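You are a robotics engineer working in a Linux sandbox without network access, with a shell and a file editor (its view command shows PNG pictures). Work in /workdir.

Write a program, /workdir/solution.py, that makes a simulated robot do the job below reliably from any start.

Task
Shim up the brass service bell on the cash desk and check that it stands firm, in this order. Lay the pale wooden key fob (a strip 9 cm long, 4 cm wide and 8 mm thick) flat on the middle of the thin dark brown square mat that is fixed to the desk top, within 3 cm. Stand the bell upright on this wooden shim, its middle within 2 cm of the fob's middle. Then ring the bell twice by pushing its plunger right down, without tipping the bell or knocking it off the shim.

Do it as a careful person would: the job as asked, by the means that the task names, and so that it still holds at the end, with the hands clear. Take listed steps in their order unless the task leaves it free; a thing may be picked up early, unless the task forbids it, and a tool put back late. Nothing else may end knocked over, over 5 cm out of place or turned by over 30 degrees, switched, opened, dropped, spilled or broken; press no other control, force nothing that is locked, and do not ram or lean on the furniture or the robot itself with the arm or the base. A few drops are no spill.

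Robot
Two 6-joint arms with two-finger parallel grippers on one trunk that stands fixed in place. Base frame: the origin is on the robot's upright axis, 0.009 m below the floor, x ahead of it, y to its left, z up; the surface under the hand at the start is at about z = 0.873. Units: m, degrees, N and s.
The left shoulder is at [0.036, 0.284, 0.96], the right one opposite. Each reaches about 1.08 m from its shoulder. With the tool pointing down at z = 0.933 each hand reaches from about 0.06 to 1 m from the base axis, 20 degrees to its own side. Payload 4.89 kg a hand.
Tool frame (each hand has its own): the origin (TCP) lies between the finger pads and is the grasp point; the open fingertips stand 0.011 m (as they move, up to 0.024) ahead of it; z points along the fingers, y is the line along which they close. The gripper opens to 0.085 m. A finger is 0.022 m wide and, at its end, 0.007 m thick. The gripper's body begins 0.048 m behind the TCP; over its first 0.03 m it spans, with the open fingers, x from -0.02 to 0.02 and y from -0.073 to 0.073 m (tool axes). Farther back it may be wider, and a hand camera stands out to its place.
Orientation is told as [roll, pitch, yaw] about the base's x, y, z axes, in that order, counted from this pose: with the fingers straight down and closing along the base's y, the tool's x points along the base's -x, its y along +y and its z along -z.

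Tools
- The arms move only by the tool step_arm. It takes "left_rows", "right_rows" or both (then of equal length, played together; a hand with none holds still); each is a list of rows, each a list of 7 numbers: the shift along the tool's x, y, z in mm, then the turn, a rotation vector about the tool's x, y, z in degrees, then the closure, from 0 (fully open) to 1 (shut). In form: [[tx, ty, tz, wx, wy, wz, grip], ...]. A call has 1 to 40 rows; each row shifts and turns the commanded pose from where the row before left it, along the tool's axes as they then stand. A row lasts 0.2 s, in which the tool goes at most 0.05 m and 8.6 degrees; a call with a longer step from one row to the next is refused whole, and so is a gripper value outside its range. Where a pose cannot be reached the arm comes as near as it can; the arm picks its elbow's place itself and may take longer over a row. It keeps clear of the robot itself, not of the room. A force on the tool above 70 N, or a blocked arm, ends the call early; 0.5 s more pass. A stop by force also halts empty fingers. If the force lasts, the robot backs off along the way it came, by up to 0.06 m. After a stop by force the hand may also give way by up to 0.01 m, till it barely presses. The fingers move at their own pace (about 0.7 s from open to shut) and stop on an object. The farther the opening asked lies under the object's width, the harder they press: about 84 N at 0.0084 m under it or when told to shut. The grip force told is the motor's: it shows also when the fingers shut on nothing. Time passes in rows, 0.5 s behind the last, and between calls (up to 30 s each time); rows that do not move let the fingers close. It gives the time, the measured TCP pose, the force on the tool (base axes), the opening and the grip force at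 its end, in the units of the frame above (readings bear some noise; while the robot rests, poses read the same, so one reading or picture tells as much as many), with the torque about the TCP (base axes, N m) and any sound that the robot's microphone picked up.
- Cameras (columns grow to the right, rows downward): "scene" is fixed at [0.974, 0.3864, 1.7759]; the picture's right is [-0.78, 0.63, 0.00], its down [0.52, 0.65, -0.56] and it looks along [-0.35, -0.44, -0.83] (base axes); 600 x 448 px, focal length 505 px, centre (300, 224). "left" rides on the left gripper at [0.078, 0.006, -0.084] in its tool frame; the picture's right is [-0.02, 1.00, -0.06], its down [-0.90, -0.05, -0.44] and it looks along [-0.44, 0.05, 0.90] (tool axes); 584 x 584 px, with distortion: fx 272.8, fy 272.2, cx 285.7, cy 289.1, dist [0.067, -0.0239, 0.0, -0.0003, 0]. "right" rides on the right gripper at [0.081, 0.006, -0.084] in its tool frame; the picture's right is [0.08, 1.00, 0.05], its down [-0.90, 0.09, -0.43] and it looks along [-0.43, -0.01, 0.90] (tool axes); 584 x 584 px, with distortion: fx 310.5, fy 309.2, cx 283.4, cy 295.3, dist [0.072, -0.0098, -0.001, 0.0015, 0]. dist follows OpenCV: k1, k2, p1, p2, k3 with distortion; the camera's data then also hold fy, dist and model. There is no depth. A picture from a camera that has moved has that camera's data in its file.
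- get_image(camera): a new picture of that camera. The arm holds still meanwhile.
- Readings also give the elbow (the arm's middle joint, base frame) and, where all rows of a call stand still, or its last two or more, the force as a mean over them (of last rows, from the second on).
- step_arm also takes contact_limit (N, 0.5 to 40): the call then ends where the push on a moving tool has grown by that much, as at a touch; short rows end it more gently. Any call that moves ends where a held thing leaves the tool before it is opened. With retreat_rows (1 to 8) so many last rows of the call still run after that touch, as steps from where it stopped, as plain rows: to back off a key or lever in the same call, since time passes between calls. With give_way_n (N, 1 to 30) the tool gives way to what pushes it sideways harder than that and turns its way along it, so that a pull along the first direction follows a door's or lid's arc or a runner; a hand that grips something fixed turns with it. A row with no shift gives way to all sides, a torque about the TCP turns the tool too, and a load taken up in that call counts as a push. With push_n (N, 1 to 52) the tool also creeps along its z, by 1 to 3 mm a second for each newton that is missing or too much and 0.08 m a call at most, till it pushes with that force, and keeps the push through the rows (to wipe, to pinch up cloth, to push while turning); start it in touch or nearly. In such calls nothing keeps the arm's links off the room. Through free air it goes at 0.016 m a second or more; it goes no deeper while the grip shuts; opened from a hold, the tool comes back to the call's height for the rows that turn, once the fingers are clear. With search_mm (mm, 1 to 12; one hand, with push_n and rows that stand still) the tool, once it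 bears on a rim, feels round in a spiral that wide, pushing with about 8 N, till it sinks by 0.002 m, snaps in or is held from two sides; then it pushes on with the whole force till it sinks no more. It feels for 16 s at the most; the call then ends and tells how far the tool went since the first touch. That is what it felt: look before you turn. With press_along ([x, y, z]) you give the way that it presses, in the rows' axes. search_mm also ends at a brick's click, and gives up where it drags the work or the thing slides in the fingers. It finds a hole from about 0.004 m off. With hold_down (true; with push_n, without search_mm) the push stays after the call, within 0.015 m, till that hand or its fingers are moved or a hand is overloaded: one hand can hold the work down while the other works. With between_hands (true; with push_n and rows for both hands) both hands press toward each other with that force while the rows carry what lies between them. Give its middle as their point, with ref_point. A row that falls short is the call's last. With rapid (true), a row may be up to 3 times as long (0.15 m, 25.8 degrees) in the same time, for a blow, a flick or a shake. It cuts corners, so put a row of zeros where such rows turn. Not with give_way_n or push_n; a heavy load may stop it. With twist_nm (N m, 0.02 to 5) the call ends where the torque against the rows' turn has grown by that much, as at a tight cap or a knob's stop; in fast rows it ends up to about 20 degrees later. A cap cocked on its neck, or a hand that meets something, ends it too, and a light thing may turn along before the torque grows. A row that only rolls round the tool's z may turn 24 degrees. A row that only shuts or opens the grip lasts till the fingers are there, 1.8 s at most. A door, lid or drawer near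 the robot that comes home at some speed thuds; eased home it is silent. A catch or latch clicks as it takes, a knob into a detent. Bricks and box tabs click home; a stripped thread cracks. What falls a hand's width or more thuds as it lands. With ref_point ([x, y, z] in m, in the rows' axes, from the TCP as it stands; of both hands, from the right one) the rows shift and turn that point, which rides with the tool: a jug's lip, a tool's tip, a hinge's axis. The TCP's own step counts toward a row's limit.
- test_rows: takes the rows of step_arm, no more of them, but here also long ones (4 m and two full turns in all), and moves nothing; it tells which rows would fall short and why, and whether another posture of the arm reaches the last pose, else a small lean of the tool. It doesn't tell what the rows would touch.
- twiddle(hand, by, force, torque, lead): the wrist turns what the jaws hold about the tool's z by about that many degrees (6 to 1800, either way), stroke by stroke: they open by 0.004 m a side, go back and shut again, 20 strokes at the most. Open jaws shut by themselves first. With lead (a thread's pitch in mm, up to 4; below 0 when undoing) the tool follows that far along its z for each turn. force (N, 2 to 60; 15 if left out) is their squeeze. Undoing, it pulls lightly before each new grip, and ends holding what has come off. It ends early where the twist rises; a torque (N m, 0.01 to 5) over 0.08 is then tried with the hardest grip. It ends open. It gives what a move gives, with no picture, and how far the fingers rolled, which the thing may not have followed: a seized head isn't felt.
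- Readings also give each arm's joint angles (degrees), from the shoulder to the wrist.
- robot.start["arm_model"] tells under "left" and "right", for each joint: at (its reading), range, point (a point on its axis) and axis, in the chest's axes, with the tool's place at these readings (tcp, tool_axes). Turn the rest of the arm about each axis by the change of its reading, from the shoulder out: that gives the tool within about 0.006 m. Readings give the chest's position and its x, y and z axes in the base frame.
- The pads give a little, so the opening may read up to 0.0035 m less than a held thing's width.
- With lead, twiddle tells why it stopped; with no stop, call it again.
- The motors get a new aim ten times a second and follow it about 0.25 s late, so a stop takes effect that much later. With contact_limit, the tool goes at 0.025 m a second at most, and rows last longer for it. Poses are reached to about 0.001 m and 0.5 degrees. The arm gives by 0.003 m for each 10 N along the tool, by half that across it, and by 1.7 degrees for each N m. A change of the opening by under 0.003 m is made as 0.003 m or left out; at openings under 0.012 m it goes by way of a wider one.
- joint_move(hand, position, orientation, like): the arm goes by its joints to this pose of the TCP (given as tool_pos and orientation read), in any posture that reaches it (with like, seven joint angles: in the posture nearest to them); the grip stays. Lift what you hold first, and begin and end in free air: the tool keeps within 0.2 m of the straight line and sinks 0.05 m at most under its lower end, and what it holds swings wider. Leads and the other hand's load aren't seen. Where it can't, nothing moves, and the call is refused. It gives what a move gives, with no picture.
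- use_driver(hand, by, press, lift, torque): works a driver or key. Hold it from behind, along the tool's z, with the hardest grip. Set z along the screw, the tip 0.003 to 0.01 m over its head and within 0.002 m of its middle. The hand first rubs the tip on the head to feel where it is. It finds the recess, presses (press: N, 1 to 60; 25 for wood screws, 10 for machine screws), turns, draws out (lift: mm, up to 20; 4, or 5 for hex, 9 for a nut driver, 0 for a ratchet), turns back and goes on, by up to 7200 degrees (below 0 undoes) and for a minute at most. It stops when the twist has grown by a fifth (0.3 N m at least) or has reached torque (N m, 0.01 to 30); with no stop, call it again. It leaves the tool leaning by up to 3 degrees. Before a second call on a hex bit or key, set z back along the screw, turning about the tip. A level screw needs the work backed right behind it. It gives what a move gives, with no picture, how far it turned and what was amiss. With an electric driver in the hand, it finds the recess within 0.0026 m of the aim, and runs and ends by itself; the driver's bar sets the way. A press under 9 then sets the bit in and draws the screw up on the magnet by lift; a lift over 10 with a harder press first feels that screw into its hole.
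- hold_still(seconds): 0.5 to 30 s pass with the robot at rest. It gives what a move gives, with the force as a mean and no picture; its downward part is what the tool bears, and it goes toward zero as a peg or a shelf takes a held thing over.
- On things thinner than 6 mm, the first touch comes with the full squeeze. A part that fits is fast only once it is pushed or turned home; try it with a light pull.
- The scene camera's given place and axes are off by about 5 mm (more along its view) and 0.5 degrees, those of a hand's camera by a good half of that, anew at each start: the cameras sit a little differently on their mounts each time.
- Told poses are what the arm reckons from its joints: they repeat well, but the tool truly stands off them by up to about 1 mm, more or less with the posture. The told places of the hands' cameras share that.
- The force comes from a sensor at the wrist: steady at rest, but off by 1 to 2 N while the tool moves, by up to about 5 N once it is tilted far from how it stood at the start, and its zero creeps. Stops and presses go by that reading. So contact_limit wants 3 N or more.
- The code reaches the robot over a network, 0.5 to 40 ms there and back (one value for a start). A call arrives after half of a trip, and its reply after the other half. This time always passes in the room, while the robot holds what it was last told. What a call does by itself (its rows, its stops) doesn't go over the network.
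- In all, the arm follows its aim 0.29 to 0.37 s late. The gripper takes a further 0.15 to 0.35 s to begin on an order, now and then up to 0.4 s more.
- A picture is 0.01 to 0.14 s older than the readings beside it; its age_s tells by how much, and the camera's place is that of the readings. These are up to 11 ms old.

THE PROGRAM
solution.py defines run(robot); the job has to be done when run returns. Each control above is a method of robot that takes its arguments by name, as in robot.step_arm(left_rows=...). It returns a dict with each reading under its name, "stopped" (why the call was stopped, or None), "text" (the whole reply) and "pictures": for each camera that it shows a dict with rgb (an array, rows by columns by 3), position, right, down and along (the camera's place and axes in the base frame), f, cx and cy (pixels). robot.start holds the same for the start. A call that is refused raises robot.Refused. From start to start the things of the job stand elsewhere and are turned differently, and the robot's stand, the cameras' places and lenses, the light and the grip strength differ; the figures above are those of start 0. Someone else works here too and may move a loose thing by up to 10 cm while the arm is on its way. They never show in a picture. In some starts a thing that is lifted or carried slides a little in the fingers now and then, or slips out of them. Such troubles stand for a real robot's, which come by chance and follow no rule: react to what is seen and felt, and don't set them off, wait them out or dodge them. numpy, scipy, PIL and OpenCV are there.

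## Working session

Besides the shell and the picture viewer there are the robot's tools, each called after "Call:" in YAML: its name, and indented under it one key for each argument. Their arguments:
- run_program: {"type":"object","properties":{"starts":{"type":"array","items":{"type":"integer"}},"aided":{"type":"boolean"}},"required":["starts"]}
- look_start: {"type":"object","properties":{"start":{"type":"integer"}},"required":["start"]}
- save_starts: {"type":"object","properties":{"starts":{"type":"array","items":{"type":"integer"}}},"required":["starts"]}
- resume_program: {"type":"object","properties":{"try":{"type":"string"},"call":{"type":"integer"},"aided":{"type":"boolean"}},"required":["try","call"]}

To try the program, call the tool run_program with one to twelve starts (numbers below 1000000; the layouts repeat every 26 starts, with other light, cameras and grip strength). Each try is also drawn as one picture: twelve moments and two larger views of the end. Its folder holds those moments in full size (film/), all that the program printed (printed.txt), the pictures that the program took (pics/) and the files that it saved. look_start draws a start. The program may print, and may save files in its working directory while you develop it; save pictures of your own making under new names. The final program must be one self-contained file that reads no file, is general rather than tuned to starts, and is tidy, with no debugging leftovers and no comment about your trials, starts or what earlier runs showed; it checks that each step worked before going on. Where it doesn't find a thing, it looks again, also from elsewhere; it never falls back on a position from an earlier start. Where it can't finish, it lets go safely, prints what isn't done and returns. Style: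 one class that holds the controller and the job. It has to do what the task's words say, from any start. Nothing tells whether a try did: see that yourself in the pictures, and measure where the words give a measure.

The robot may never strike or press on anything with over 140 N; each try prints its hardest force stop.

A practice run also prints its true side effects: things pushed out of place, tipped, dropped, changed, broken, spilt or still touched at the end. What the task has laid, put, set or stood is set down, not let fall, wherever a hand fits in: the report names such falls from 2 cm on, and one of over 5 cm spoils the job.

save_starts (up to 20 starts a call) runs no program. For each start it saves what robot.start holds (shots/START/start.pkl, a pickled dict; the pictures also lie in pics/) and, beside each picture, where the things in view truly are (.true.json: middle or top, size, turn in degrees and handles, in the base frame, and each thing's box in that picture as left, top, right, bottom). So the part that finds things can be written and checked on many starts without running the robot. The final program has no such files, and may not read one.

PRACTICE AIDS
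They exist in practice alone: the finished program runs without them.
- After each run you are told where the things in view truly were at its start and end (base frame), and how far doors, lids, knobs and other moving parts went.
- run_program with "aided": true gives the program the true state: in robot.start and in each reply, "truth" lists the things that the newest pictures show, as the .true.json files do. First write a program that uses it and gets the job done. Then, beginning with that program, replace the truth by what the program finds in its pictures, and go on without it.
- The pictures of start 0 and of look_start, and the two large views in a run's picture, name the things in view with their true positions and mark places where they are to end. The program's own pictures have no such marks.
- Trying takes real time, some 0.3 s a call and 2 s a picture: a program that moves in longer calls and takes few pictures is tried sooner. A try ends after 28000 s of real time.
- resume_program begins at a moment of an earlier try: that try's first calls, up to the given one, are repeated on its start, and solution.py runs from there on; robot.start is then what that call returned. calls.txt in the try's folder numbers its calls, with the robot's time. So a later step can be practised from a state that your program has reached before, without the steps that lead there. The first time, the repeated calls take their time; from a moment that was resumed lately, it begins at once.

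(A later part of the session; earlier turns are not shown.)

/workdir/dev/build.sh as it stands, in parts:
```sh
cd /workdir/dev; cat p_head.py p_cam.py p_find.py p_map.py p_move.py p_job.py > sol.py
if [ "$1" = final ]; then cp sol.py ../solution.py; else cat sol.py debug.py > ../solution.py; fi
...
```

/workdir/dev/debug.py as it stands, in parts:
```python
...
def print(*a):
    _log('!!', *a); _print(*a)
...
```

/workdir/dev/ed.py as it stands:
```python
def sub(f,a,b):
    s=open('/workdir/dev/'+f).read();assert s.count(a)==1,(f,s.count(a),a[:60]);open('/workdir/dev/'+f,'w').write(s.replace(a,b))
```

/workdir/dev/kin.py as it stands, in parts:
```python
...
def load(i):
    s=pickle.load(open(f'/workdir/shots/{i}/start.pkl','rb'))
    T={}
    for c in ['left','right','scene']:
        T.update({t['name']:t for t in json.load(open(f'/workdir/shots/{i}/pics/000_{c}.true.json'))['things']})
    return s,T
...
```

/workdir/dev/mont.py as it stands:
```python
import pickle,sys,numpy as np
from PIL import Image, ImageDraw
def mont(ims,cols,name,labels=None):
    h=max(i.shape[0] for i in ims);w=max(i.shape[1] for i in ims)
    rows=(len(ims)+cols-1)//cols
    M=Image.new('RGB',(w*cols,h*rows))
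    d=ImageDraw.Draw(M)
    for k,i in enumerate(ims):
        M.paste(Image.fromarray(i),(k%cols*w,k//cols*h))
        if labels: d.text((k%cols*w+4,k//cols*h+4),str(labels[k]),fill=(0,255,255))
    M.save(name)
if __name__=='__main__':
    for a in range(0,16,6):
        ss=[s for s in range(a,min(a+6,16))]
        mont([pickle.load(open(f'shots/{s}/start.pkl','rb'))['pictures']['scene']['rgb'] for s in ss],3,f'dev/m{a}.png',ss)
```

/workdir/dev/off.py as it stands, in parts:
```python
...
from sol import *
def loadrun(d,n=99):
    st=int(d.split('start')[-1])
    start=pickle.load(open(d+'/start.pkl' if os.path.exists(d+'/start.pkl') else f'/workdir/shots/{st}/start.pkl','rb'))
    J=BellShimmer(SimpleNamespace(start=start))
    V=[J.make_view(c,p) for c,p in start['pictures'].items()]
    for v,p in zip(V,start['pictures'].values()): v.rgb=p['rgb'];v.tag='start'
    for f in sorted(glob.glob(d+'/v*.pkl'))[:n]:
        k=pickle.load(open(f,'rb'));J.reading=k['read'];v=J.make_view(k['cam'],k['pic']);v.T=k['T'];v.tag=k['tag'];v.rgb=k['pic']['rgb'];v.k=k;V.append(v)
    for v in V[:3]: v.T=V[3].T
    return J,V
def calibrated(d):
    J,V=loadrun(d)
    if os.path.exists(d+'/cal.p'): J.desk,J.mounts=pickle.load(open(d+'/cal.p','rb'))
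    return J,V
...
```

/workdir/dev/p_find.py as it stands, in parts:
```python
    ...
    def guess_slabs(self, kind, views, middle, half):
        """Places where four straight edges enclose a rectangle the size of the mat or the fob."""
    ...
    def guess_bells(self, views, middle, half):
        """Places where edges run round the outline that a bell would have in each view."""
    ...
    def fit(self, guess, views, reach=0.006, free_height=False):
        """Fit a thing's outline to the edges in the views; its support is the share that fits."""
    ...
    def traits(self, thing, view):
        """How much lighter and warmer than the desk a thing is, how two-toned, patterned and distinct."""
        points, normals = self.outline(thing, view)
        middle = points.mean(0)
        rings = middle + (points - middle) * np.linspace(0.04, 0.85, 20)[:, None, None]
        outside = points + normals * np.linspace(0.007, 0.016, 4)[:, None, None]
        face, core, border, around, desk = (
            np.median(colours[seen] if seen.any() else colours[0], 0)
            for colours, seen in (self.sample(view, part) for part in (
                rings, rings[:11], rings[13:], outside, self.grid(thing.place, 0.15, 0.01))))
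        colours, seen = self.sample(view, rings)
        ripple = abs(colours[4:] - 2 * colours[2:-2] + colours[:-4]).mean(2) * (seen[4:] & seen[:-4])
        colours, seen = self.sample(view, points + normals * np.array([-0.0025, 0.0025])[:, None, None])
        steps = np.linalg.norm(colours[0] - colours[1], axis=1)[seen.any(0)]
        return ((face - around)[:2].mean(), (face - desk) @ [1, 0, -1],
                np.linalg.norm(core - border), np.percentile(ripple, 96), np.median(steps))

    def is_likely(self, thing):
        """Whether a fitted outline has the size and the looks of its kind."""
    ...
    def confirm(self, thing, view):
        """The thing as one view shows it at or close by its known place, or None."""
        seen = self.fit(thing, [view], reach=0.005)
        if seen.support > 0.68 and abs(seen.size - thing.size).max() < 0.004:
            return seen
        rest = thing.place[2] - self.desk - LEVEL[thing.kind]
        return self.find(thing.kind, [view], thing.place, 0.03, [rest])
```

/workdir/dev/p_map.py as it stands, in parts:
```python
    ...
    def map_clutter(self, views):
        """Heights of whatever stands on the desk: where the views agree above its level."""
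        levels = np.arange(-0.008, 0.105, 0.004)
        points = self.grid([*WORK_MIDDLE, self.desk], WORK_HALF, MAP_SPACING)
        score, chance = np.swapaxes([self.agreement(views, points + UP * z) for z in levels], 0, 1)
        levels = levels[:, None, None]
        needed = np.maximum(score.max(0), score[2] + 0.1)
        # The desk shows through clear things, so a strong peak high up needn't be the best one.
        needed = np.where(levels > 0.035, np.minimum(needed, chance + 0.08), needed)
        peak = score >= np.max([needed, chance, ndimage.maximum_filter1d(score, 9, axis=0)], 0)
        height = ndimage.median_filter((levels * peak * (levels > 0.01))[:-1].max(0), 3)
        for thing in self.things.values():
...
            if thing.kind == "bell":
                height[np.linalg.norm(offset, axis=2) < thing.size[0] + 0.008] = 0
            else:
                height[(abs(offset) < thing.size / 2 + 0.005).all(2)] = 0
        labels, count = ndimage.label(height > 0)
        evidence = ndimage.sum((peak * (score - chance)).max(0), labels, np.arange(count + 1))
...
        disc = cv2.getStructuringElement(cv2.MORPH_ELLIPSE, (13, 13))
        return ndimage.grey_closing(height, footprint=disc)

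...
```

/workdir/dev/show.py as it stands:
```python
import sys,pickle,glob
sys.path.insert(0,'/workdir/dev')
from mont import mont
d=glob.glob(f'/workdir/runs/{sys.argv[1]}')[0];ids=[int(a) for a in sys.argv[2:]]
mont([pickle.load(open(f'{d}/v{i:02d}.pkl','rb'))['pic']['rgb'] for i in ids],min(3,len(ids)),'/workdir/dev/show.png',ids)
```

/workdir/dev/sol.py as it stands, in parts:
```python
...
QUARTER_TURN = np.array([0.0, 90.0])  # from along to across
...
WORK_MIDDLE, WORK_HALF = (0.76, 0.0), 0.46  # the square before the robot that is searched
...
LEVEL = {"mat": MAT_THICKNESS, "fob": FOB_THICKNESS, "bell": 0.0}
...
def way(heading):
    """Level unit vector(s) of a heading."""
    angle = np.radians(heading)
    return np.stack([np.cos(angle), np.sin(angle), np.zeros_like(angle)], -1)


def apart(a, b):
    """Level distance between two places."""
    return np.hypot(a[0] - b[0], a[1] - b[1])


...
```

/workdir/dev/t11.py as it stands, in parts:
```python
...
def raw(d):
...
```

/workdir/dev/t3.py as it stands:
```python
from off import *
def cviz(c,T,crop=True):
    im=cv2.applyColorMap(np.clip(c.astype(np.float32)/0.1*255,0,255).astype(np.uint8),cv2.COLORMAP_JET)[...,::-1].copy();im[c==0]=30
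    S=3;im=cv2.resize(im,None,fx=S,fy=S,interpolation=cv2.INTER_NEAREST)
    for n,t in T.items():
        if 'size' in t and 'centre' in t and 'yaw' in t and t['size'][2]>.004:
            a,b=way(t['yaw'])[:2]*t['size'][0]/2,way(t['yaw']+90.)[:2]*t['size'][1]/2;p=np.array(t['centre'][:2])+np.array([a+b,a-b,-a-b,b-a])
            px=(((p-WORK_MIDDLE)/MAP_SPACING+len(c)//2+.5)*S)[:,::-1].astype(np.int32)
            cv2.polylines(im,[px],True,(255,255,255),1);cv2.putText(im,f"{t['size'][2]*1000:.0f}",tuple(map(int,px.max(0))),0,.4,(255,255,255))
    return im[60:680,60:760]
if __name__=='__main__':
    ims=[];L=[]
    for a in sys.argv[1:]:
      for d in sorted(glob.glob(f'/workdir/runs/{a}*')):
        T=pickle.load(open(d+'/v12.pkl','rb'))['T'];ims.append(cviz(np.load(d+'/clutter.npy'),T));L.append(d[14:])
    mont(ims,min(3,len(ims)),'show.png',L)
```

```bash
cd /workdir/dev; python3 show.py 013_start7 51 52 57 59 60 62; sed -n '195,225p' ../runs/013_start7/log.txt | grep -o "t[0-9.]* l\|('f.*" | paste - - | cut -c1-150
```

```text
t309.7 l	('f', [1.035, 0.018, 0.879], 0, 150.0) ('b', [1.049, 0.055, 0.901], 8, -51.0) -0.0
t311.6 l	('f', [1.035, 0.013, 0.879], 0, 150.0) ('b', [1.051, 0.051, 0.901], 8, -50.0) -0.0
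t312.8 l	('f', [1.034, 0.01, 0.879], 0, 150.0) ('b', [1.05, 0.049, 0.901], 8, -50.0) -0.0
t316.3 l	('f', [1.032, 0.002, 0.879], 0, 151.0) ('b', [1.049, 0.043, 0.9], 7, -48.0) -0.0
t318.6 l	('f', [1.031, -0.003, 0.879], 0, 151.0) ('b', [1.05, 0.039, 0.9], 7, -50.0) -0.0
t320.9 l	('f', [1.03, -0.007, 0.879], 0, 151.0) ('b', [1.05, 0.036, 0.9], 7, -53.0) -0.0
t322.6 l	('f', [1.031, -0.011, 0.879], 0, 151.0) ('b', [1.052, 0.032, 0.9], 7, -54.0) -0.0
t325.3 l	('f', [1.028, -0.013, 0.879], 0, 152.0) ('b', [1.049, 0.029, 0.9], 7, -55.0) -0.0
t330.8 l	('f', [1.013, -0.014, 0.879], 0, 152.0) ('b', [1.034, 0.029, 0.9], 7, -55.0) -0.0
t332.0 l	('f', [1.01, -0.014, 0.879], 0, 152.0) ('b', [1.031, 0.029, 0.9], 7, -55.0) -0.0
t334.1 l	('f', [1.005, -0.015, 0.879], 0, 153.0) ('b', [1.025, 0.029, 0.9], 7, -54.0) -0.0
t335.5 l	('f', [1.001, -0.015, 0.879], 0, 153.0) ('b', [1.021, 0.029, 0.9], 7, -54.0) -0.0
t344.0 l	('f', [0.983, -0.019, 0.879], 0, 153.0) ('b', [1.002, 0.025, 0.9], 7, -54.0) -0.0
```

View /workdir/dev/show.png

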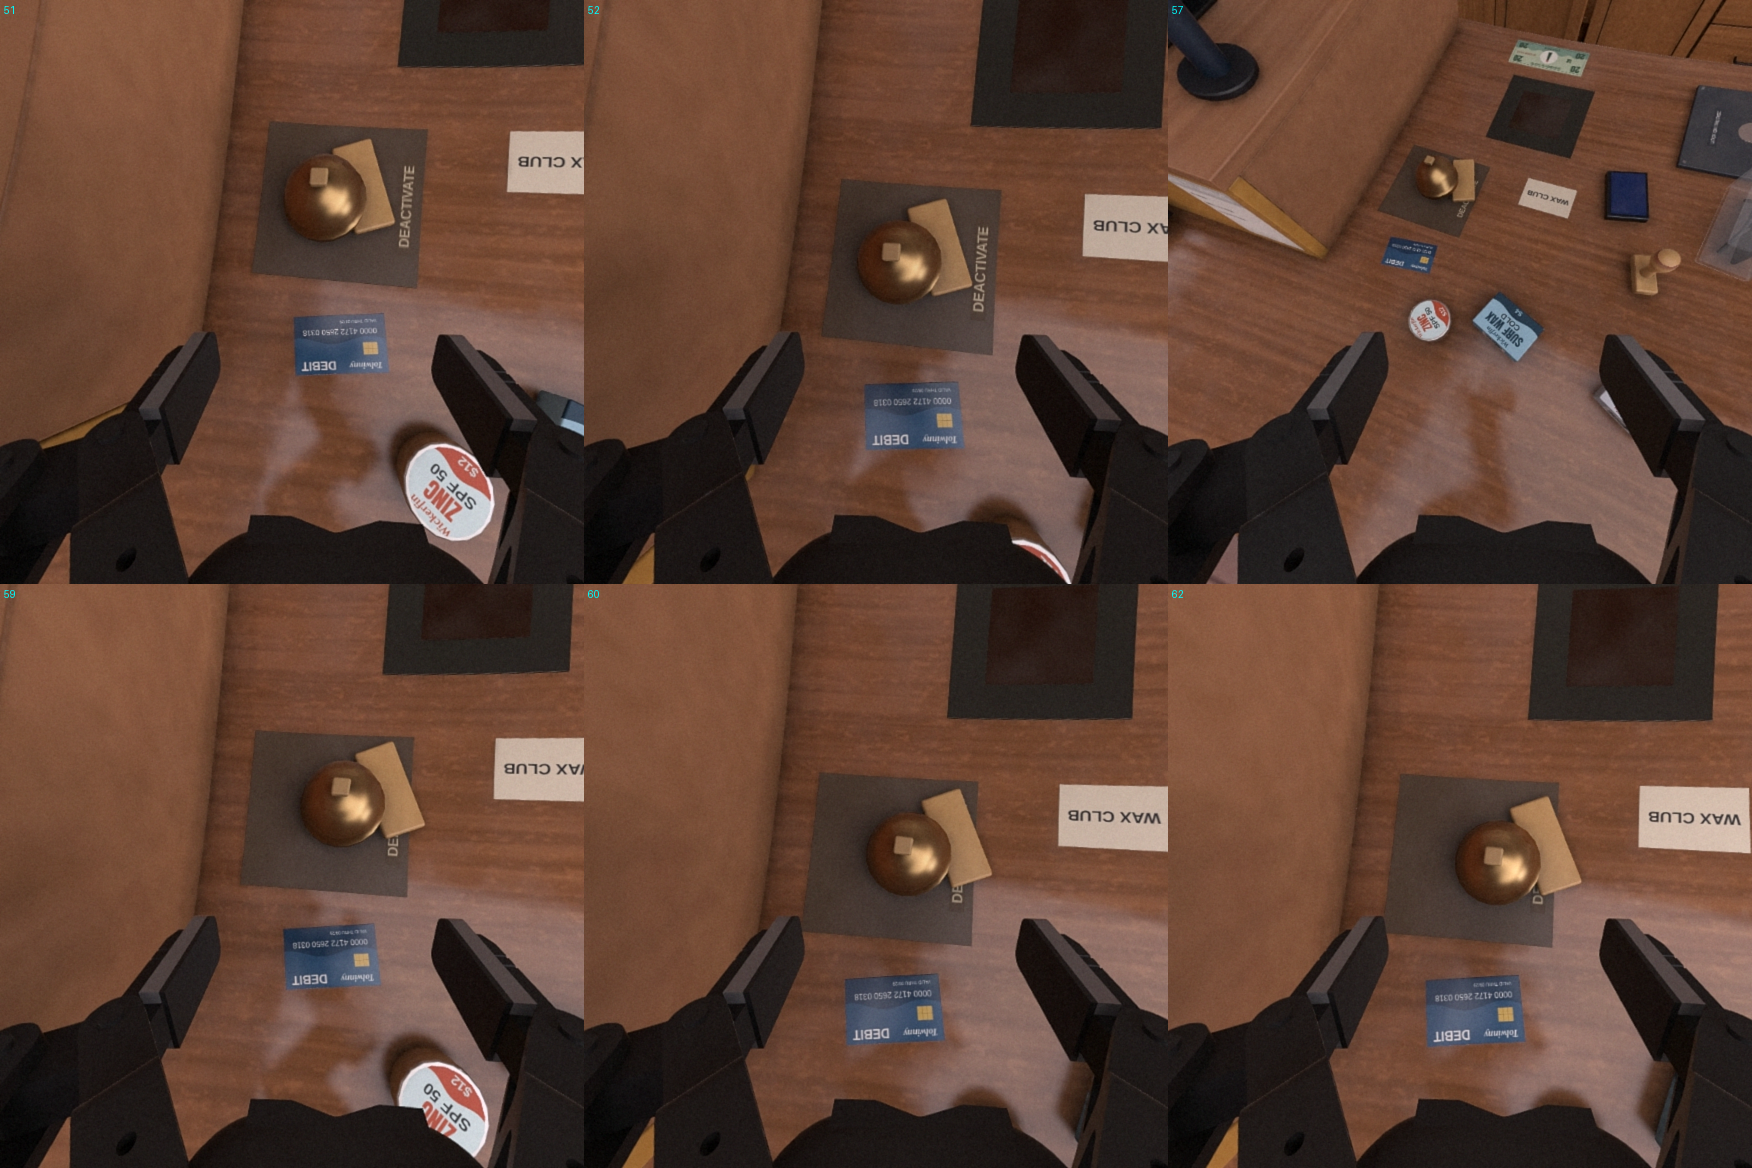

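```bash
cd /workdir/dev; cat > t17.py <<'E'
from off import *
np.set_printoptions(precision=3)
J,V=calibrated('/workdir/runs/'+sys.argv[1]);kind=sys.argv[2]
for ids in sys.argv[3:]:
    vs=[V[3+int(i)] for i in ids.split(',')];T=vs[-1].T[{'bell':'service bell','fob':'wooden key fob'}[kind]];print(ids,T['centre'])
    for rest in (0,.012):
        level=[*T['centre'][:2],J.desk+LEVEL[kind]+rest]
        for g in (J.guess_bells(vs,level,.14) if kind=='bell' else J.guess_slabs(kind,vs,level,.14)):
            t=J.fit(g,vs,free_height=len(vs)>1)
            if t.views and (apart(t.place,T['centre'])<.02 or J.is_likely(t)): print('  ',rest,t.place,t.size,round(t.support,2),J.is_likely(t),np.median([J.traits(t,v) for v in t.views],0))
E
python3 t17.py 013_start7 bell 51,52 59,60 61,62; python3 t17.py 013_start7 fob 51,52 61,62
```

```text
51,52 [1.022, -0.041, 0.899]
59,60 [1.022, -0.041, 0.899]
   0 [ 1.023 -0.043  0.877] [0.038] 0.86 True [0.127 0.024 0.909 0.569 0.749]
   0.012 [ 1.023 -0.04   0.882] [0.038] 0.86 True [0.085 0.042 0.838 0.569 0.785]
61,62 [1.022, -0.041, 0.899]
51,52 [1.037, -0.088, 0.877]
61,62 [1.037, -0.088, 0.877]
```

```bash
cd /workdir/dev; sed -i "s#sorted(glob.glob(d+'/v\*.pkl'))\[:n\]#sorted(glob.glob(d+'/v*.pkl'),key=lambda f:int(f.split('/v')[-1][:-4]))[:n]#; s/def loadrun(d,n=99)/def loadrun(d,n=130)/" off.py; python3 t17.py 013_start7 bell 51,52 59,60 61,62; python3 t17.py 013_start7 fob 51,52 61,62
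```

```text
51,52 [1.05, 0.049, 0.901]
   0 [1.051 0.045 0.871] [0.039] 0.75 True [0.285 0.025 1.247 0.533 0.506]
   0.012 [1.051 0.045 0.871] [0.039] 0.72 True [0.283 0.025 1.244 0.517 0.525]
59,60 [1.031, 0.029, 0.9]
   0 [1.031 0.028 0.885] [0.037] 0.64 True [0.196 0.03  1.297 0.54  0.692]
   0.012 [1.031 0.028 0.884] [0.037] 0.61 True [0.204 0.033 1.297 0.549 0.674]
61,62 [1.021, 0.029, 0.9]
   0 [1.021 0.029 0.888] [0.037] 0.68 True [0.221 0.032 1.235 0.537 0.675]
   0.012 [1.022 0.029 0.887] [0.037] 0.67 True [0.219 0.031 1.231 0.538 0.674]
51,52 [1.034, 0.01, 0.879]
   0 [ 1.024 -0.006  0.878] [0.084 0.037] 0.61 False [ 0.194 -0.21   0.355  0.404  0.476]
   0 [1.048 0.    0.878] [0.095 0.041] 0.56 False [ 0.337 -0.082  0.715  0.76   0.143]
   0.012 [1.021 0.004 0.899] [0.08  0.033] 0.6 False [-0.17  -0.321  0.239  0.505  0.308]
   0.012 [1.047 0.005 0.891] [0.09  0.038] 0.59 False [ 0.402 -0.059  0.769  0.718  0.119]
61,62 [1.001, -0.015, 0.879]
   0 [ 0.997 -0.013  0.896] [0.077 0.033] 0.57 False [ 0.42  -0.023  0.089  0.449  0.268]
   0.012 [ 1.    -0.012  0.894] [0.079 0.034] 0.77 False [ 0.431 -0.051  0.02   0.249  0.729]
```

```bash
cd /workdir/dev; python3 - <<'E'
from ed import sub
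sub('p_find.py','''        return ((face - around)[:2].mean(), (face - desk) @ [1, 0, -1],''','''        ground = desk if thing.kind == "bell" else around
        return ((face - ground)[:2].mean(), (face - desk) @ [1, 0, -1],''')
E
python3 - <<'E'
import sys;sys.path.insert(0,'/workdir/dev')
from off import *
from t3 import cviz
ims=[];L=[]
for a in ['013_start7','010_start33','010_start39','010_start65','009_start2','009_start5']:
    d='/workdir/runs/'+a;T=pickle.load(open(d+'/v12.pkl','rb'))['T'];c=np.load(d+'/clutter.npy')
    c2=np.roll(c,-70,0);c2[-70:]=0
    T={n:dict(t,centre=np.array(t.get('centre') or t.get('top'))-[.21,0,0],size=[*t['size'][:2],max(t['size'][-1] if len(t['size'])>2 else 0,.005)]) for n,t in T.items() if 'size' in t}
    ims.append(cv2.resize(cviz(c2,T),None,fx=.7,fy=.7,interpolation=cv2.INTER_AREA));L.append(a)
mont(ims,3,'show.png',L)
E
```

```text
(no output)
```

View /workdir/dev/show.png

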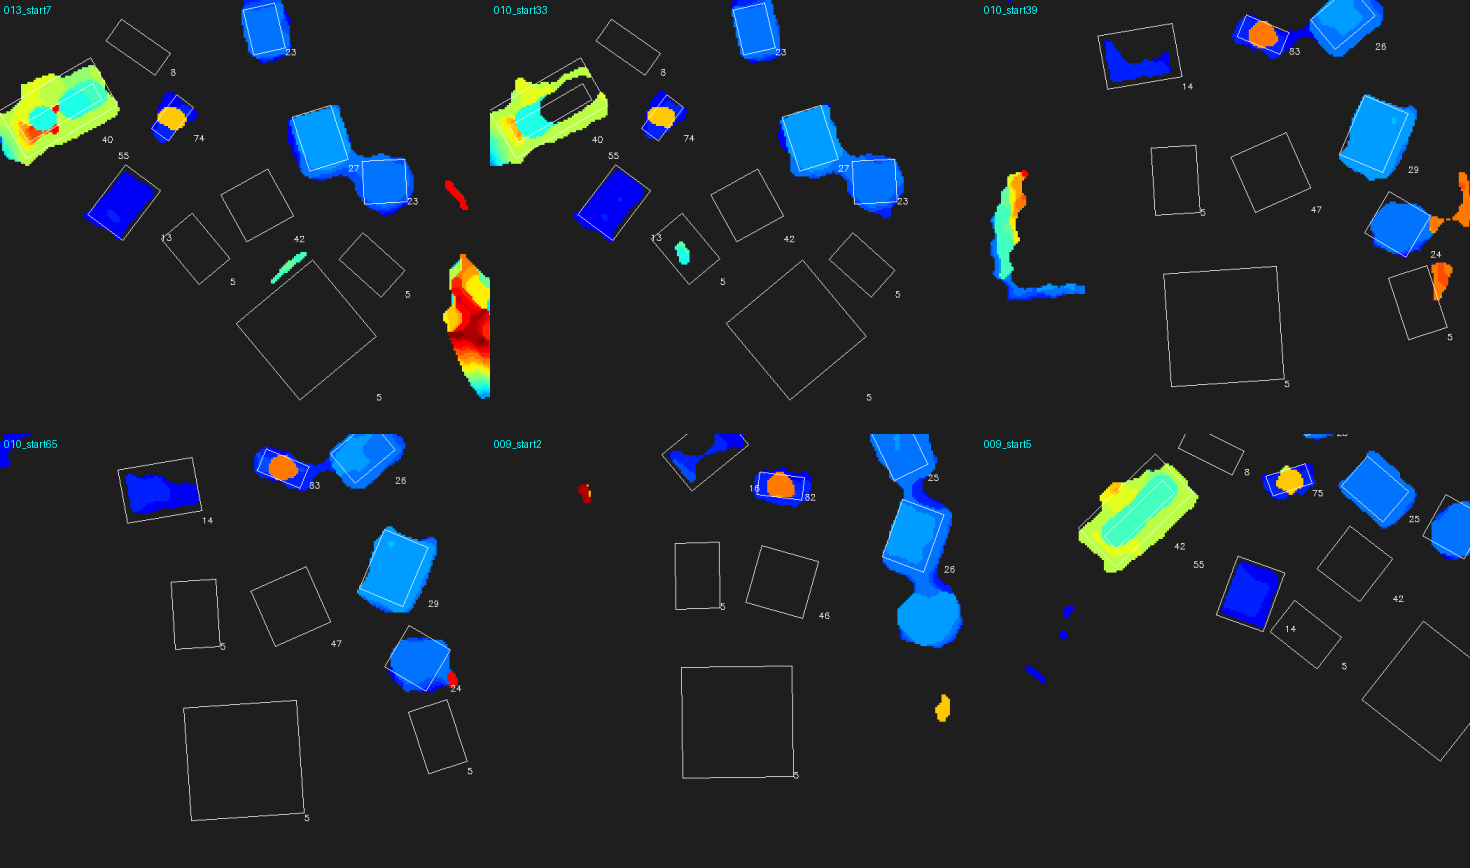

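```bash
cd /workdir/dev; export OMP_NUM_THREADS=1 OPENBLAS_NUM_THREADS=1; cat > t18.py <<'E'
from t11 import *
for d in sum([sorted(glob.glob('/workdir/runs/'+a)) for a in sys.argv[1:]],[]):
    score,C,levels,points,things,T=raw(d);chance=np.maximum(.25,1.6/np.maximum(C,1));levels=levels[:,None,None]
    needed = np.maximum(score.max(0), score[2] + 0.1)
    needed = np.where(levels > 0.035, np.minimum(needed, chance + 0.08), needed)
    peak = score >= np.max([needed, chance, ndimage.maximum_filter1d(score, 9, axis=0)], 0)
    height = ndimage.median_filter((levels * peak * (levels > 0.01))[:-1].max(0), 3)
    for thing in things.values():
        offset = (points - thing.place) @ way(thing.heading + QUARTER_TURN).T
        if thing.kind == "bell": height[np.linalg.norm(offset, axis=2) < thing.size[0] + 0.008] = 0
        else: height[(abs(offset) < thing.size / 2 + 0.005).all(2)] = 0
    labels, count = ndimage.label(ndimage.binary_dilation(height > 0,iterations=3))
    ev = ndimage.sum((peak * (score - chance)).max(0)*(height>0), labels, np.arange(count + 1));tr=[];fa=[]
    for i in range(1,count+1):
        if ev[i]<2: continue
        p=points[labels==i].mean(0);who=None
        for n,t in T.items():
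            if 'centre' in t and 'size' in t and t['size'][2]>.01 and 'yaw' in t and 'bell' not in n and (abs((p-t['centre'])@way(t['yaw']+QUARTER_TURN).T)<np.array(t['size'][:2])/2+.01).all(): who=n.split()[-1][:4]
        if who: tr.append(f'{who}{ev[i]:.0f}')
        elif ev[i]>4 and apart(p,things['bell'].place)<.3: fa.append(f'{ev[i]:.0f}({height[labels==i].max()*1000:.0f})')
    print(d[14:],*tr,'| F',*fa,flush=True)
E
(python3 t18.py '009*' '008*' > /tmp/a.txt & python3 t18.py '010*' > /tmp/b.txt; wait); cat /tmp/a.txt /tmp/b.txt
```

```text
009_start10 case410 box279 pad29 box404 tin363 | F 7(80) 6(100) 5(100)
009_start11 box229 box374 case348 stam77 tin245 pad75 | F
009_start14 box260 case281 stam66 box90 tin300 pad118 | F
009_start2 case294 box1024 pad49 stam76 | F 8(68)
009_start4 box372 box351 case283 tin285 pad72 | F
009_start5 box275 box335 case338 stam64 tin232 pad141 | F
009_start6 box281 case311 tin284 stam104 box192 pad85 | F
009_start9 case307 stam79 box263 pad64 box226 | F 253(28) 5(100)
008_start0 box173 box385 sung313 stam66 tin218 pad155 | F
008_start12 box314 case225 tin258 pad50 | F 364(72)
008_start13 case397 box285 stam99 pad28 box471 tin240 | F 4(60) 10(68)
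008_start15 box275 case486 box106 tin314 pad125 | F
008_start3 box155 case126 box148 stam47 tin135 pad130 | F
008_start8 box263 case354 tin205 box103 stam72 pad172 | F 13(80) 8(48)
010_start13 case392 box278 stam94 pad29 box466 tin233 | F 4(92) 10(68)
010_start27 case255 box320 pad35 stam102 box130 tin398 | F 4(76) 17(100) 19(100) 4(72)
010_start29 box203 box159 case219 stam44 tin153 pad56 | F
010_start33 box275 sung221 stam80 box644 pad177 | F 9(48)
010_start34 box270 case270 box92 tin213 stam95 pad125 | F
010_start39 case336 box279 stam101 pad26 tin732 | F
010_start41 box264 sung314 box107 tin246 pad85 | F
010_start60 box248 sung246 tin234 box99 stam65 pad57 | F
010_start65 case344 box305 stam101 pad53 box484 tin258 | F
010_start8 box270 case342 tin207 box100 stam76 pad191 | F 4(80) 7(48)
```

```bash
cd /workdir/dev; export OMP_NUM_THREADS=1 OPENBLAS_NUM_THREADS=1; python3 - <<'E'
from ed import sub
sub('p_map.py','ndimage.label(height > 0)','ndimage.label(ndimage.binary_dilation(height > 0, iterations=3))')
sub('p_map.py','''        evidence = ndimage.sum((peak * (score - chance)).max(0), labels, np.arange(count + 1))
        height = ndimage.grey_opening(height * (evidence[labels] > 4), 2)
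''','''        surplus = (peak * (score - chance)).max(0) * (height > 0)
        evidence = ndimage.sum(surplus, labels, np.arange(count + 1))
        height = ndimage.grey_opening(height * (evidence[labels] > 20), 2)
''')
E
cat > t19.py <<'E'
from off import *
np.set_printoptions(precision=2)
N={'mat':'label deactivator pad','fob':'wooden key fob','bell':'service bell'}
for d in sum([sorted(glob.glob('/workdir/runs/'+a)) for a in sys.argv[1:]],[]):
    J,V=calibrated(d);vs=V[3:16] if os.path.exists(d+'/start.pkl') else V[1:8];o=[]
    if J.desk is None: continue
    for kind in ('fob','bell'):
        level=[*WORK_MIDDLE,J.desk+LEVEL[kind]]
        F=[J.fit(g,vs) for g in (J.guess_bells(vs,level,WORK_HALF) if kind=='bell' else J.guess_slabs(kind,vs,level,WORK_HALF))]
        L=sorted([t for t in F if J.is_likely(t)],key=lambda t:-t.merit)
        if not L: o+=[kind,'NONE'];continue
        t=L[0];T=vs[-1].T.get(N[kind]);sec=[x.merit/t.merit for x in L if apart(x.place,t.place)>.02]
        o+=[kind,round(apart(t.place,T['centre'])*1000) if T else '?',f'{t.support:.2f}',np.median([J.traits(t,v) for v in t.views],0),'2nd',round(max(sec+[0]),2)]
    print(d[14:],*o,flush=True)
E
(python3 t19.py '009*' '008*' '007*' > /tmp/a.txt & python3 t19.py '010*' '005*' > /tmp/b.txt; wait); cat /tmp/a.txt /tmp/b.txt | sed 's/  */ /g'
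```

```text
009_start10 fob 1 1.00 [0.38 0.11 0.01 0.03 1.05] 2nd 0 bell 1 0.93 [0.02 0.05 1.19 0.35 0.74] 2nd 0
009_start11 fob 1 1.00 [0.52 0. 0.01 0.03 1.12] 2nd 0 bell 1 0.98 [-0.09 0.14 1.21 0.38 0.89] 2nd 0
009_start14 fob 0 0.99 [ 0.28 -0.1 0. 0.03 0.79] 2nd 0 bell 1 0.95 [-0.01 -0.03 1.18 0.35 0.77] 2nd 0
009_start2 fob 1 1.00 [0.37 0.12 0.01 0.04 0.88] 2nd 0 bell 0 0.92 [-0. -0.01 0.6 0.36 0.67] 2nd 0
009_start4 fob 0 1.00 [0.42 0.16 0.01 0.03 1.15] 2nd 0 bell 1 0.94 [0.01 0.03 1.18 0.4 0.72] 2nd 0
009_start5 fob 1 1.00 [0.51 0.08 0.01 0.03 1.05] 2nd 0 bell 1 0.92 [-0.04 0.18 1.12 0.37 0.82] 2nd 0
009_start6 fob 1 1.00 [0.45 0.03 0.01 0.02 0.86] 2nd 0 bell 1 0.94 [-0.07 0.14 1.25 0.31 0.68] 2nd 0.18
009_start9 fob 1 1.00 [0.43 0.09 0.01 0.03 1.07] 2nd 0 bell 1 0.95 [0. 0.15 1.04 0.37 0.8 ] 2nd 0
008_start0 fob 1 1.00 [0.43 0.09 0.01 0.05 1. ] 2nd 0 bell 0 0.94 [-0.07 0. 1.2 0.39 0.73] 2nd 0
008_start12 fob 2 1.00 [ 0.52 -0.08 0.01 0.03 1. ] 2nd 0 bell 0 0.93 [0.09 0.03 1.28 0.38 0.62] 2nd 0
008_start13 fob 1 1.00 [0.42 0.09 0.01 0.03 0.97] 2nd 0 bell 1 0.95 [-0.03 0.06 1.16 0.39 0.75] 2nd 0
008_start15 fob 1 0.99 [ 0.39 -0.12 0.01 0.05 0.92] 2nd 0.19 bell 0 0.89 [-0.05 0.01 1.25 0.34 0.64] 2nd 0
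008_start3 fob 1 1.00 [ 0.41 -0.09 0.01 0.05 0.88] 2nd 0 bell 1 0.90 [ 0.06 -0.07 1.3 0.36 0.67] 2nd 0
008_start8 fob 2 1.00 [0.44 0.13 0.01 0.03 0.87] 2nd 0 bell 1 0.94 [0.02 0.06 1.39 0.34 0.83] 2nd 0
007_start0 fob 73 0.95 [0.46 0.08 0.01 0.03 1.06] 2nd 0 bell 1 0.92 [-0.09 -0.01 1.14 0.36 0.79] 2nd 0
007_start1 fob 65 0.89 [0.38 0.06 0. 0.04 0.77] 2nd 0 bell 1 0.97 [-0.12 0.11 1.16 0.37 0.99] 2nd 0
007_start13 fob 520 0.99 [0.42 0.13 0.01 0.03 0.95] 2nd 0.12 bell 1 0.95 [-0.04 0.05 0.91 0.4 0.77] 2nd 0
007_start7 fob 469 0.96 [ 0.47 -0. 0.01 0.06 0.85] 2nd 0.26 bell 0 0.92 [ 0.07 -0.02 1.3 0.37 0.61] 2nd 0Traceback (most recent call last):
  File "/workdir/dev/t19.py", line 5, in <module>
    J,V=calibrated(d);vs=V[3:16] if os.path.exists(d+'/start.pkl') else V[1:8];o=[]
        ~~~~~~~~~~^^^
  File "/workdir/dev/off.py", line 20, in calibrated
    J,V=loadrun(d)
        ~~~~~~~^^^
  File "/workdir/dev/off.py", line 12, in loadrun
    J=BellShimmer(SimpleNamespace(start=start))
      ^^^^^^^^^^^
NameError: name 'BellShimmer' is not defined
```

```bash
cd /workdir/dev; export OMP_NUM_THREADS=1 OPENBLAS_NUM_THREADS=1; (python3 t19.py '010*' > /tmp/a.txt & sleep 5; python3 t19.py '005*' > /tmp/b.txt; wait); cat /tmp/a.txt /tmp/b.txt | sed 's/  */ /g'; awk 'length>110{print FILENAME": "FNR": "length}' p_*.py; python3 -m pyflakes sol.py 2>&1 | head
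```

```text
010_start13 fob 1 1.00 [0.42 0.08 0.01 0.03 0.96] 2nd 0 bell 1 0.95 [-0.04 0.06 1.29 0.36 0.74] 2nd 0
010_start27 fob 1 1.00 [0.4 0.11 0.01 0.03 0.97] 2nd 0 bell 1 0.96 [0.01 0.05 1.15 0.37 0.69] 2nd 0
010_start29 fob 1 0.97 [ 0.39 -0. 0.01 0.03 0.75] 2nd 0 bell 2 0.94 [-0.13 -0. 1.19 0.32 0.78] 2nd 0
010_start33 fob 2 1.00 [ 0.45 -0.11 0.01 0.04 1.15] 2nd 0 bell 1 0.97 [0.03 0.01 1.34 0.32 0.69] 2nd 0
010_start34 fob 1 1.00 [0.41 0.01 0.01 0.03 0.94] 2nd 0 bell 1 0.91 [0.02 0.03 1.21 0.33 0.75] 2nd 0
010_start39 fob 0 0.96 [ 0.52 -0.03 0.01 0.04 0.99] 2nd 0 bell 0 0.97 [-0.03 -0.01 1.46 0.37 0.73] 2nd 0
010_start41 fob 1 0.99 [0.45 0.09 0.01 0.04 1.1 ] 2nd 0 bell 1 0.85 [-0.07 0.07 1.13 0.38 0.68] 2nd 0
010_start60 fob 2 0.99 [0.4 0.02 0.01 0.05 0.85] 2nd 0 bell 1 0.90 [-0.01 0.05 1.1 0.4 0.79] 2nd 0
010_start65 fob 2 0.99 [0.39 0.09 0.01 0.03 0.95] 2nd 0 bell 1 0.93 [-0.05 -0.07 1.18 0.35 0.66] 2nd 0
010_start8 fob 2 1.00 [0.44 0.13 0.01 0.03 0.9 ] 2nd 0 bell 2 0.93 [0.03 0.07 1.44 0.32 0.82] 2nd 0
005_start1 fob 1 0.99 [0.38 0.05 0.01 0.04 1.02] 2nd 0 bell 1 0.95 [-0.22 0.16 1.27 0.55 1.08] 2nd 0
005_start10 fob 0 1.00 [0.37 0.06 0.01 0.03 1.05] 2nd 0 bell 1 0.91 [-0.15 0.1 0.6 0.44 0.91] 2nd 0
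005_start12 fob 2 0.99 [ 0.51 -0.09 0.01 0.04 1.1 ] 2nd 0.29 bell 1 0.94 [-0.02 0.07 1.11 0.42 0.62] 2nd 0
005_start14 fob 1 1.00 [ 0.27 -0.05 0.02 0.04 0.78] 2nd 0 bell 1 0.91 [-0.15 0.07 1.06 0.41 0.73] 2nd 0
005_start15 fob 2 0.95 [ 0.36 -0.07 0.02 0.05 0.91] 2nd 0 bell 2 0.90 [-0.15 0.06 0.7 0.38 0.72] 2nd 0
005_start3 fob 1 1.00 [ 0.47 -0.07 0.01 0.05 1.07] 2nd 0 bell 1 0.90 [-0.13 0.03 0.87 0.41 0.71] 2nd 0
005_start5 fob 1 0.99 [0.5 0.13 0.01 0.03 1.07] 2nd 0 bell 1 0.93 [-0.11 0.22 0.6 0.44 0.91] 2nd 0
005_start6 fob 1 1.00 [0.47 0.1 0.01 0.02 0.91] 2nd 0.19 bell 1 0.93 [-0.19 0.18 0.84 0.34 0.73] 2nd 0
005_start8 fob 2 0.98 [0.46 0.06 0.02 0.02 1.02] 2nd 0 bell 2 0.93 [-0.1 0.11 1.11 0.43 0.84] 2nd 0
p_job.py: 99: 111
p_job.py: 108: 114
p_job.py: 109: 112
p_job.py: 259: 114
p_job.py: 380: 112
p_map.py: 48: 112
python3.13: No module named pyflakes
```

```bash
cd /workdir/dev; python3 - <<'E'
from ed import sub
sub('p_find.py','''        if seen.support > 0.68 and abs(seen.size - thing.size).max() < 0.004:
            return seen
''','''        if seen.support > 0.68 and abs(seen.size - thing.size).max() < 0.004:
            *_, contrast = self.traits(seen, view)
            if contrast > 0.3:
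                return seen
''')
E
awk 'length>100{print FILENAME":"FNR":"$0}' p_*.py; python3 -m black --version; which ruff black autopep8 yapf
```

```text
p_find.py:32:            """Edges with the slab to their left and to their right; the likelier shading counts more."""
p_find.py:35:            cells = np.round(reach + np.outer(np.linspace(-reach, reach, 200), along[:2])).astype(int)
p_find.py:50:                score = (shifted(sides[0], -across * width / 2) * shifted(sides[1], across * width / 2)
p_find.py:51:                         * shifted(ends[0], along * length / 2) * shifted(ends[1], -along * length / 2))
p_find.py:74:                    found = cv2.remap(edge, cells[..., 1::-1].astype(np.float32), None, cv2.INTER_LINEAR)
p_find.py:84:        return np.array([(aside + r) * height / (height - z) - aside for r, z in BELL_PROFILE * radius])
p_find.py:114:        strips = [self.sample(view, rays + tangents[:, None] * pixel * k) for k in (-2, -1, 0, 1, 2)]
p_find.py:117:        crests = steep * (steep == ndimage.maximum_filter1d(steep, 5, axis=1)) * (abs(offsets) < reach)
p_find.py:143:            values = least_squares(misses, values, loss="cauchy", f_scale=0.7, max_nfev=12).x.clip(-15, 15)
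p_find.py:151:        """How much lighter and warmer than the desk a thing is, how two-toned, patterned and distinct."""
p_find.py:161:        ripple = abs(colours[4:] - 2 * colours[2:-2] + colours[:-4]).mean(2) * (seen[4:] & seen[:-4])
p_find.py:162:        colours, seen = self.sample(view, points + normals * np.array([-0.0025, 0.0025])[:, None, None])
p_find.py:204:            likely = [thing for thing in fits if self.is_likely(thing) and not self.is_another(thing)]
p_job.py:20:        """(cost, pose, opening) for each way to take the fob by its long sides, askew if need be."""
p_job.py:48:            point = np.r_[fob.place[0] + share * (mat.place[0] - fob.place[0]), 0.5 * mat.place[1], self.desk]
p_job.py:49:            stops.append((60 + self.intrusion(self.grid(point, 0.05, 0.01).reshape(-1, 3), obstacles), point))
p_job.py:56:                    plans.append(SimpleNamespace(cost=cost, arm=arm, grip=grip, opening=opening, goal=goal))
p_job.py:61:        """Take the bell low on its side to just short of the fob, at one lean so that it stays upright."""
p_job.py:65:        up_side = radius * np.interp(-width / 2 / radius, -BELL_PROFILE[1:, 0], BELL_PROFILE[1:, 1]) - 0.002
p_job.py:73:                        cost=cost + extra + self.crowding(arm, grip, hand, obstacles), arm=arm, grip=grip,
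p_job.py:85:            foot = thing.place - LEVEL[thing.kind] * UP + footprint @ way(plan.grip[3] + QUARTER_TURN)
p_job.py:93:        """Poses that carry a load (points in tool axes) low, and round the clutter rather than over it."""
p_job.py:95:        shares = np.linspace(0, 1, int(max(np.linalg.norm(change[:3]) / 0.02, abs(change[3]) / 8)) + 2)
p_job.py:99:            poses = plan.grip + np.c_[np.outer(shares, change[:3]) + np.outer(aside, np.cross(UP, change[:3])),
p_job.py:102:            depths = [max(self.depths(at, obstacles)[1].max() - LOW_CLUTTER, self.desk - at[:, 2].min())
p_job.py:108:                            + 0.1 * self.intrusion(at[-len(load):], obstacles) for at, lift in zip(points, lifts)]
p_job.py:109:            if cost < best_cost and all(self.posture(plan.arm, pose).spare > SPARE_REACH / 2 for pose in poses):
p_job.py:143:            self.travel(self.aloft(np.r_[place - back * way(heading), heading, 33.0], TRAVEL_HEIGHT + 0.01))
p_job.py:187:        """Bring the open jaws to just over a thing, looking on the way. Returns the corrected grip."""
p_job.py:259:        return fob.place[2] < mat.place[2] + FOB_THICKNESS + 0.001 and apart(fob.place, mat.place) < FOB_TOLERANCE
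p_job.py:265:        self.grasp("bell", plan, min(1.93 * self.first_seen["bell"].size[0], JAW_OPEN - 0.005), 0.01)
p_job.py:293:        return bell.place[2] < fob.place[2] + 0.001 and apart(bell.place, fob.place) < BELL_TOLERANCE
p_job.py:296:        """Ring with the shut fingertips, and see afterwards that the bell has stayed on the shim."""
p_job.py:380:        print("Not done: " + "; ".join(left) + "." if left else "Done: the bell is shimmed and has rung twice.")
p_map.py:47:            height = np.maximum(height, PLUNGER_TOP * np.sqrt(np.maximum(bell.size[0] ** 2 - out ** 2, 0)))
p_map.py:48:        return np.array([ndimage.maximum_filter(height + over * (height > 0), 2 * round(wide / MAP_SPACING) + 1)
p_map.py:53:        cells = np.round((points[:, :2] - WORK_MIDDLE) / MAP_SPACING).astype(int) + len(self.clutter) // 2
p_map.py:63:        """The intrusion of hand and arm in a pose; endless if the hand can't take it and rise from it."""
p_move.py:50:            underside=arm.shoulder + np.vstack([at + radius * BALL_UNDERSIDE for at, radius in balls]))
p_move.py:77:            self.reading = self.robot.step_arm(**{arm.hand + "_rows": rows[first:first + 40]}, **options)
p_move.py:108:        """Notice when the held thing has left the fingers, and open them lest they catch it askew."""
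p_move.py:134:        self.travel(np.array([x, y * self.arm.side, self.lookout_height, heading * self.arm.side, lean]))
python3.13: No module named black
which: no ruff in (/usr/local/sbin:/usr/local/bin:/usr/sbin:/usr/bin:/sbin:/bin)
which: no black in (/usr/local/sbin:/usr/local/bin:/usr/sbin:/usr/bin:/sbin:/bin)
which: no autopep8 in (/usr/local/sbin:/usr/local/bin:/usr/sbin:/usr/bin:/sbin:/bin)
which: no yapf in (/usr/local/sbin:/usr/local/bin:/usr/sbin:/usr/bin:/sbin:/bin)
```

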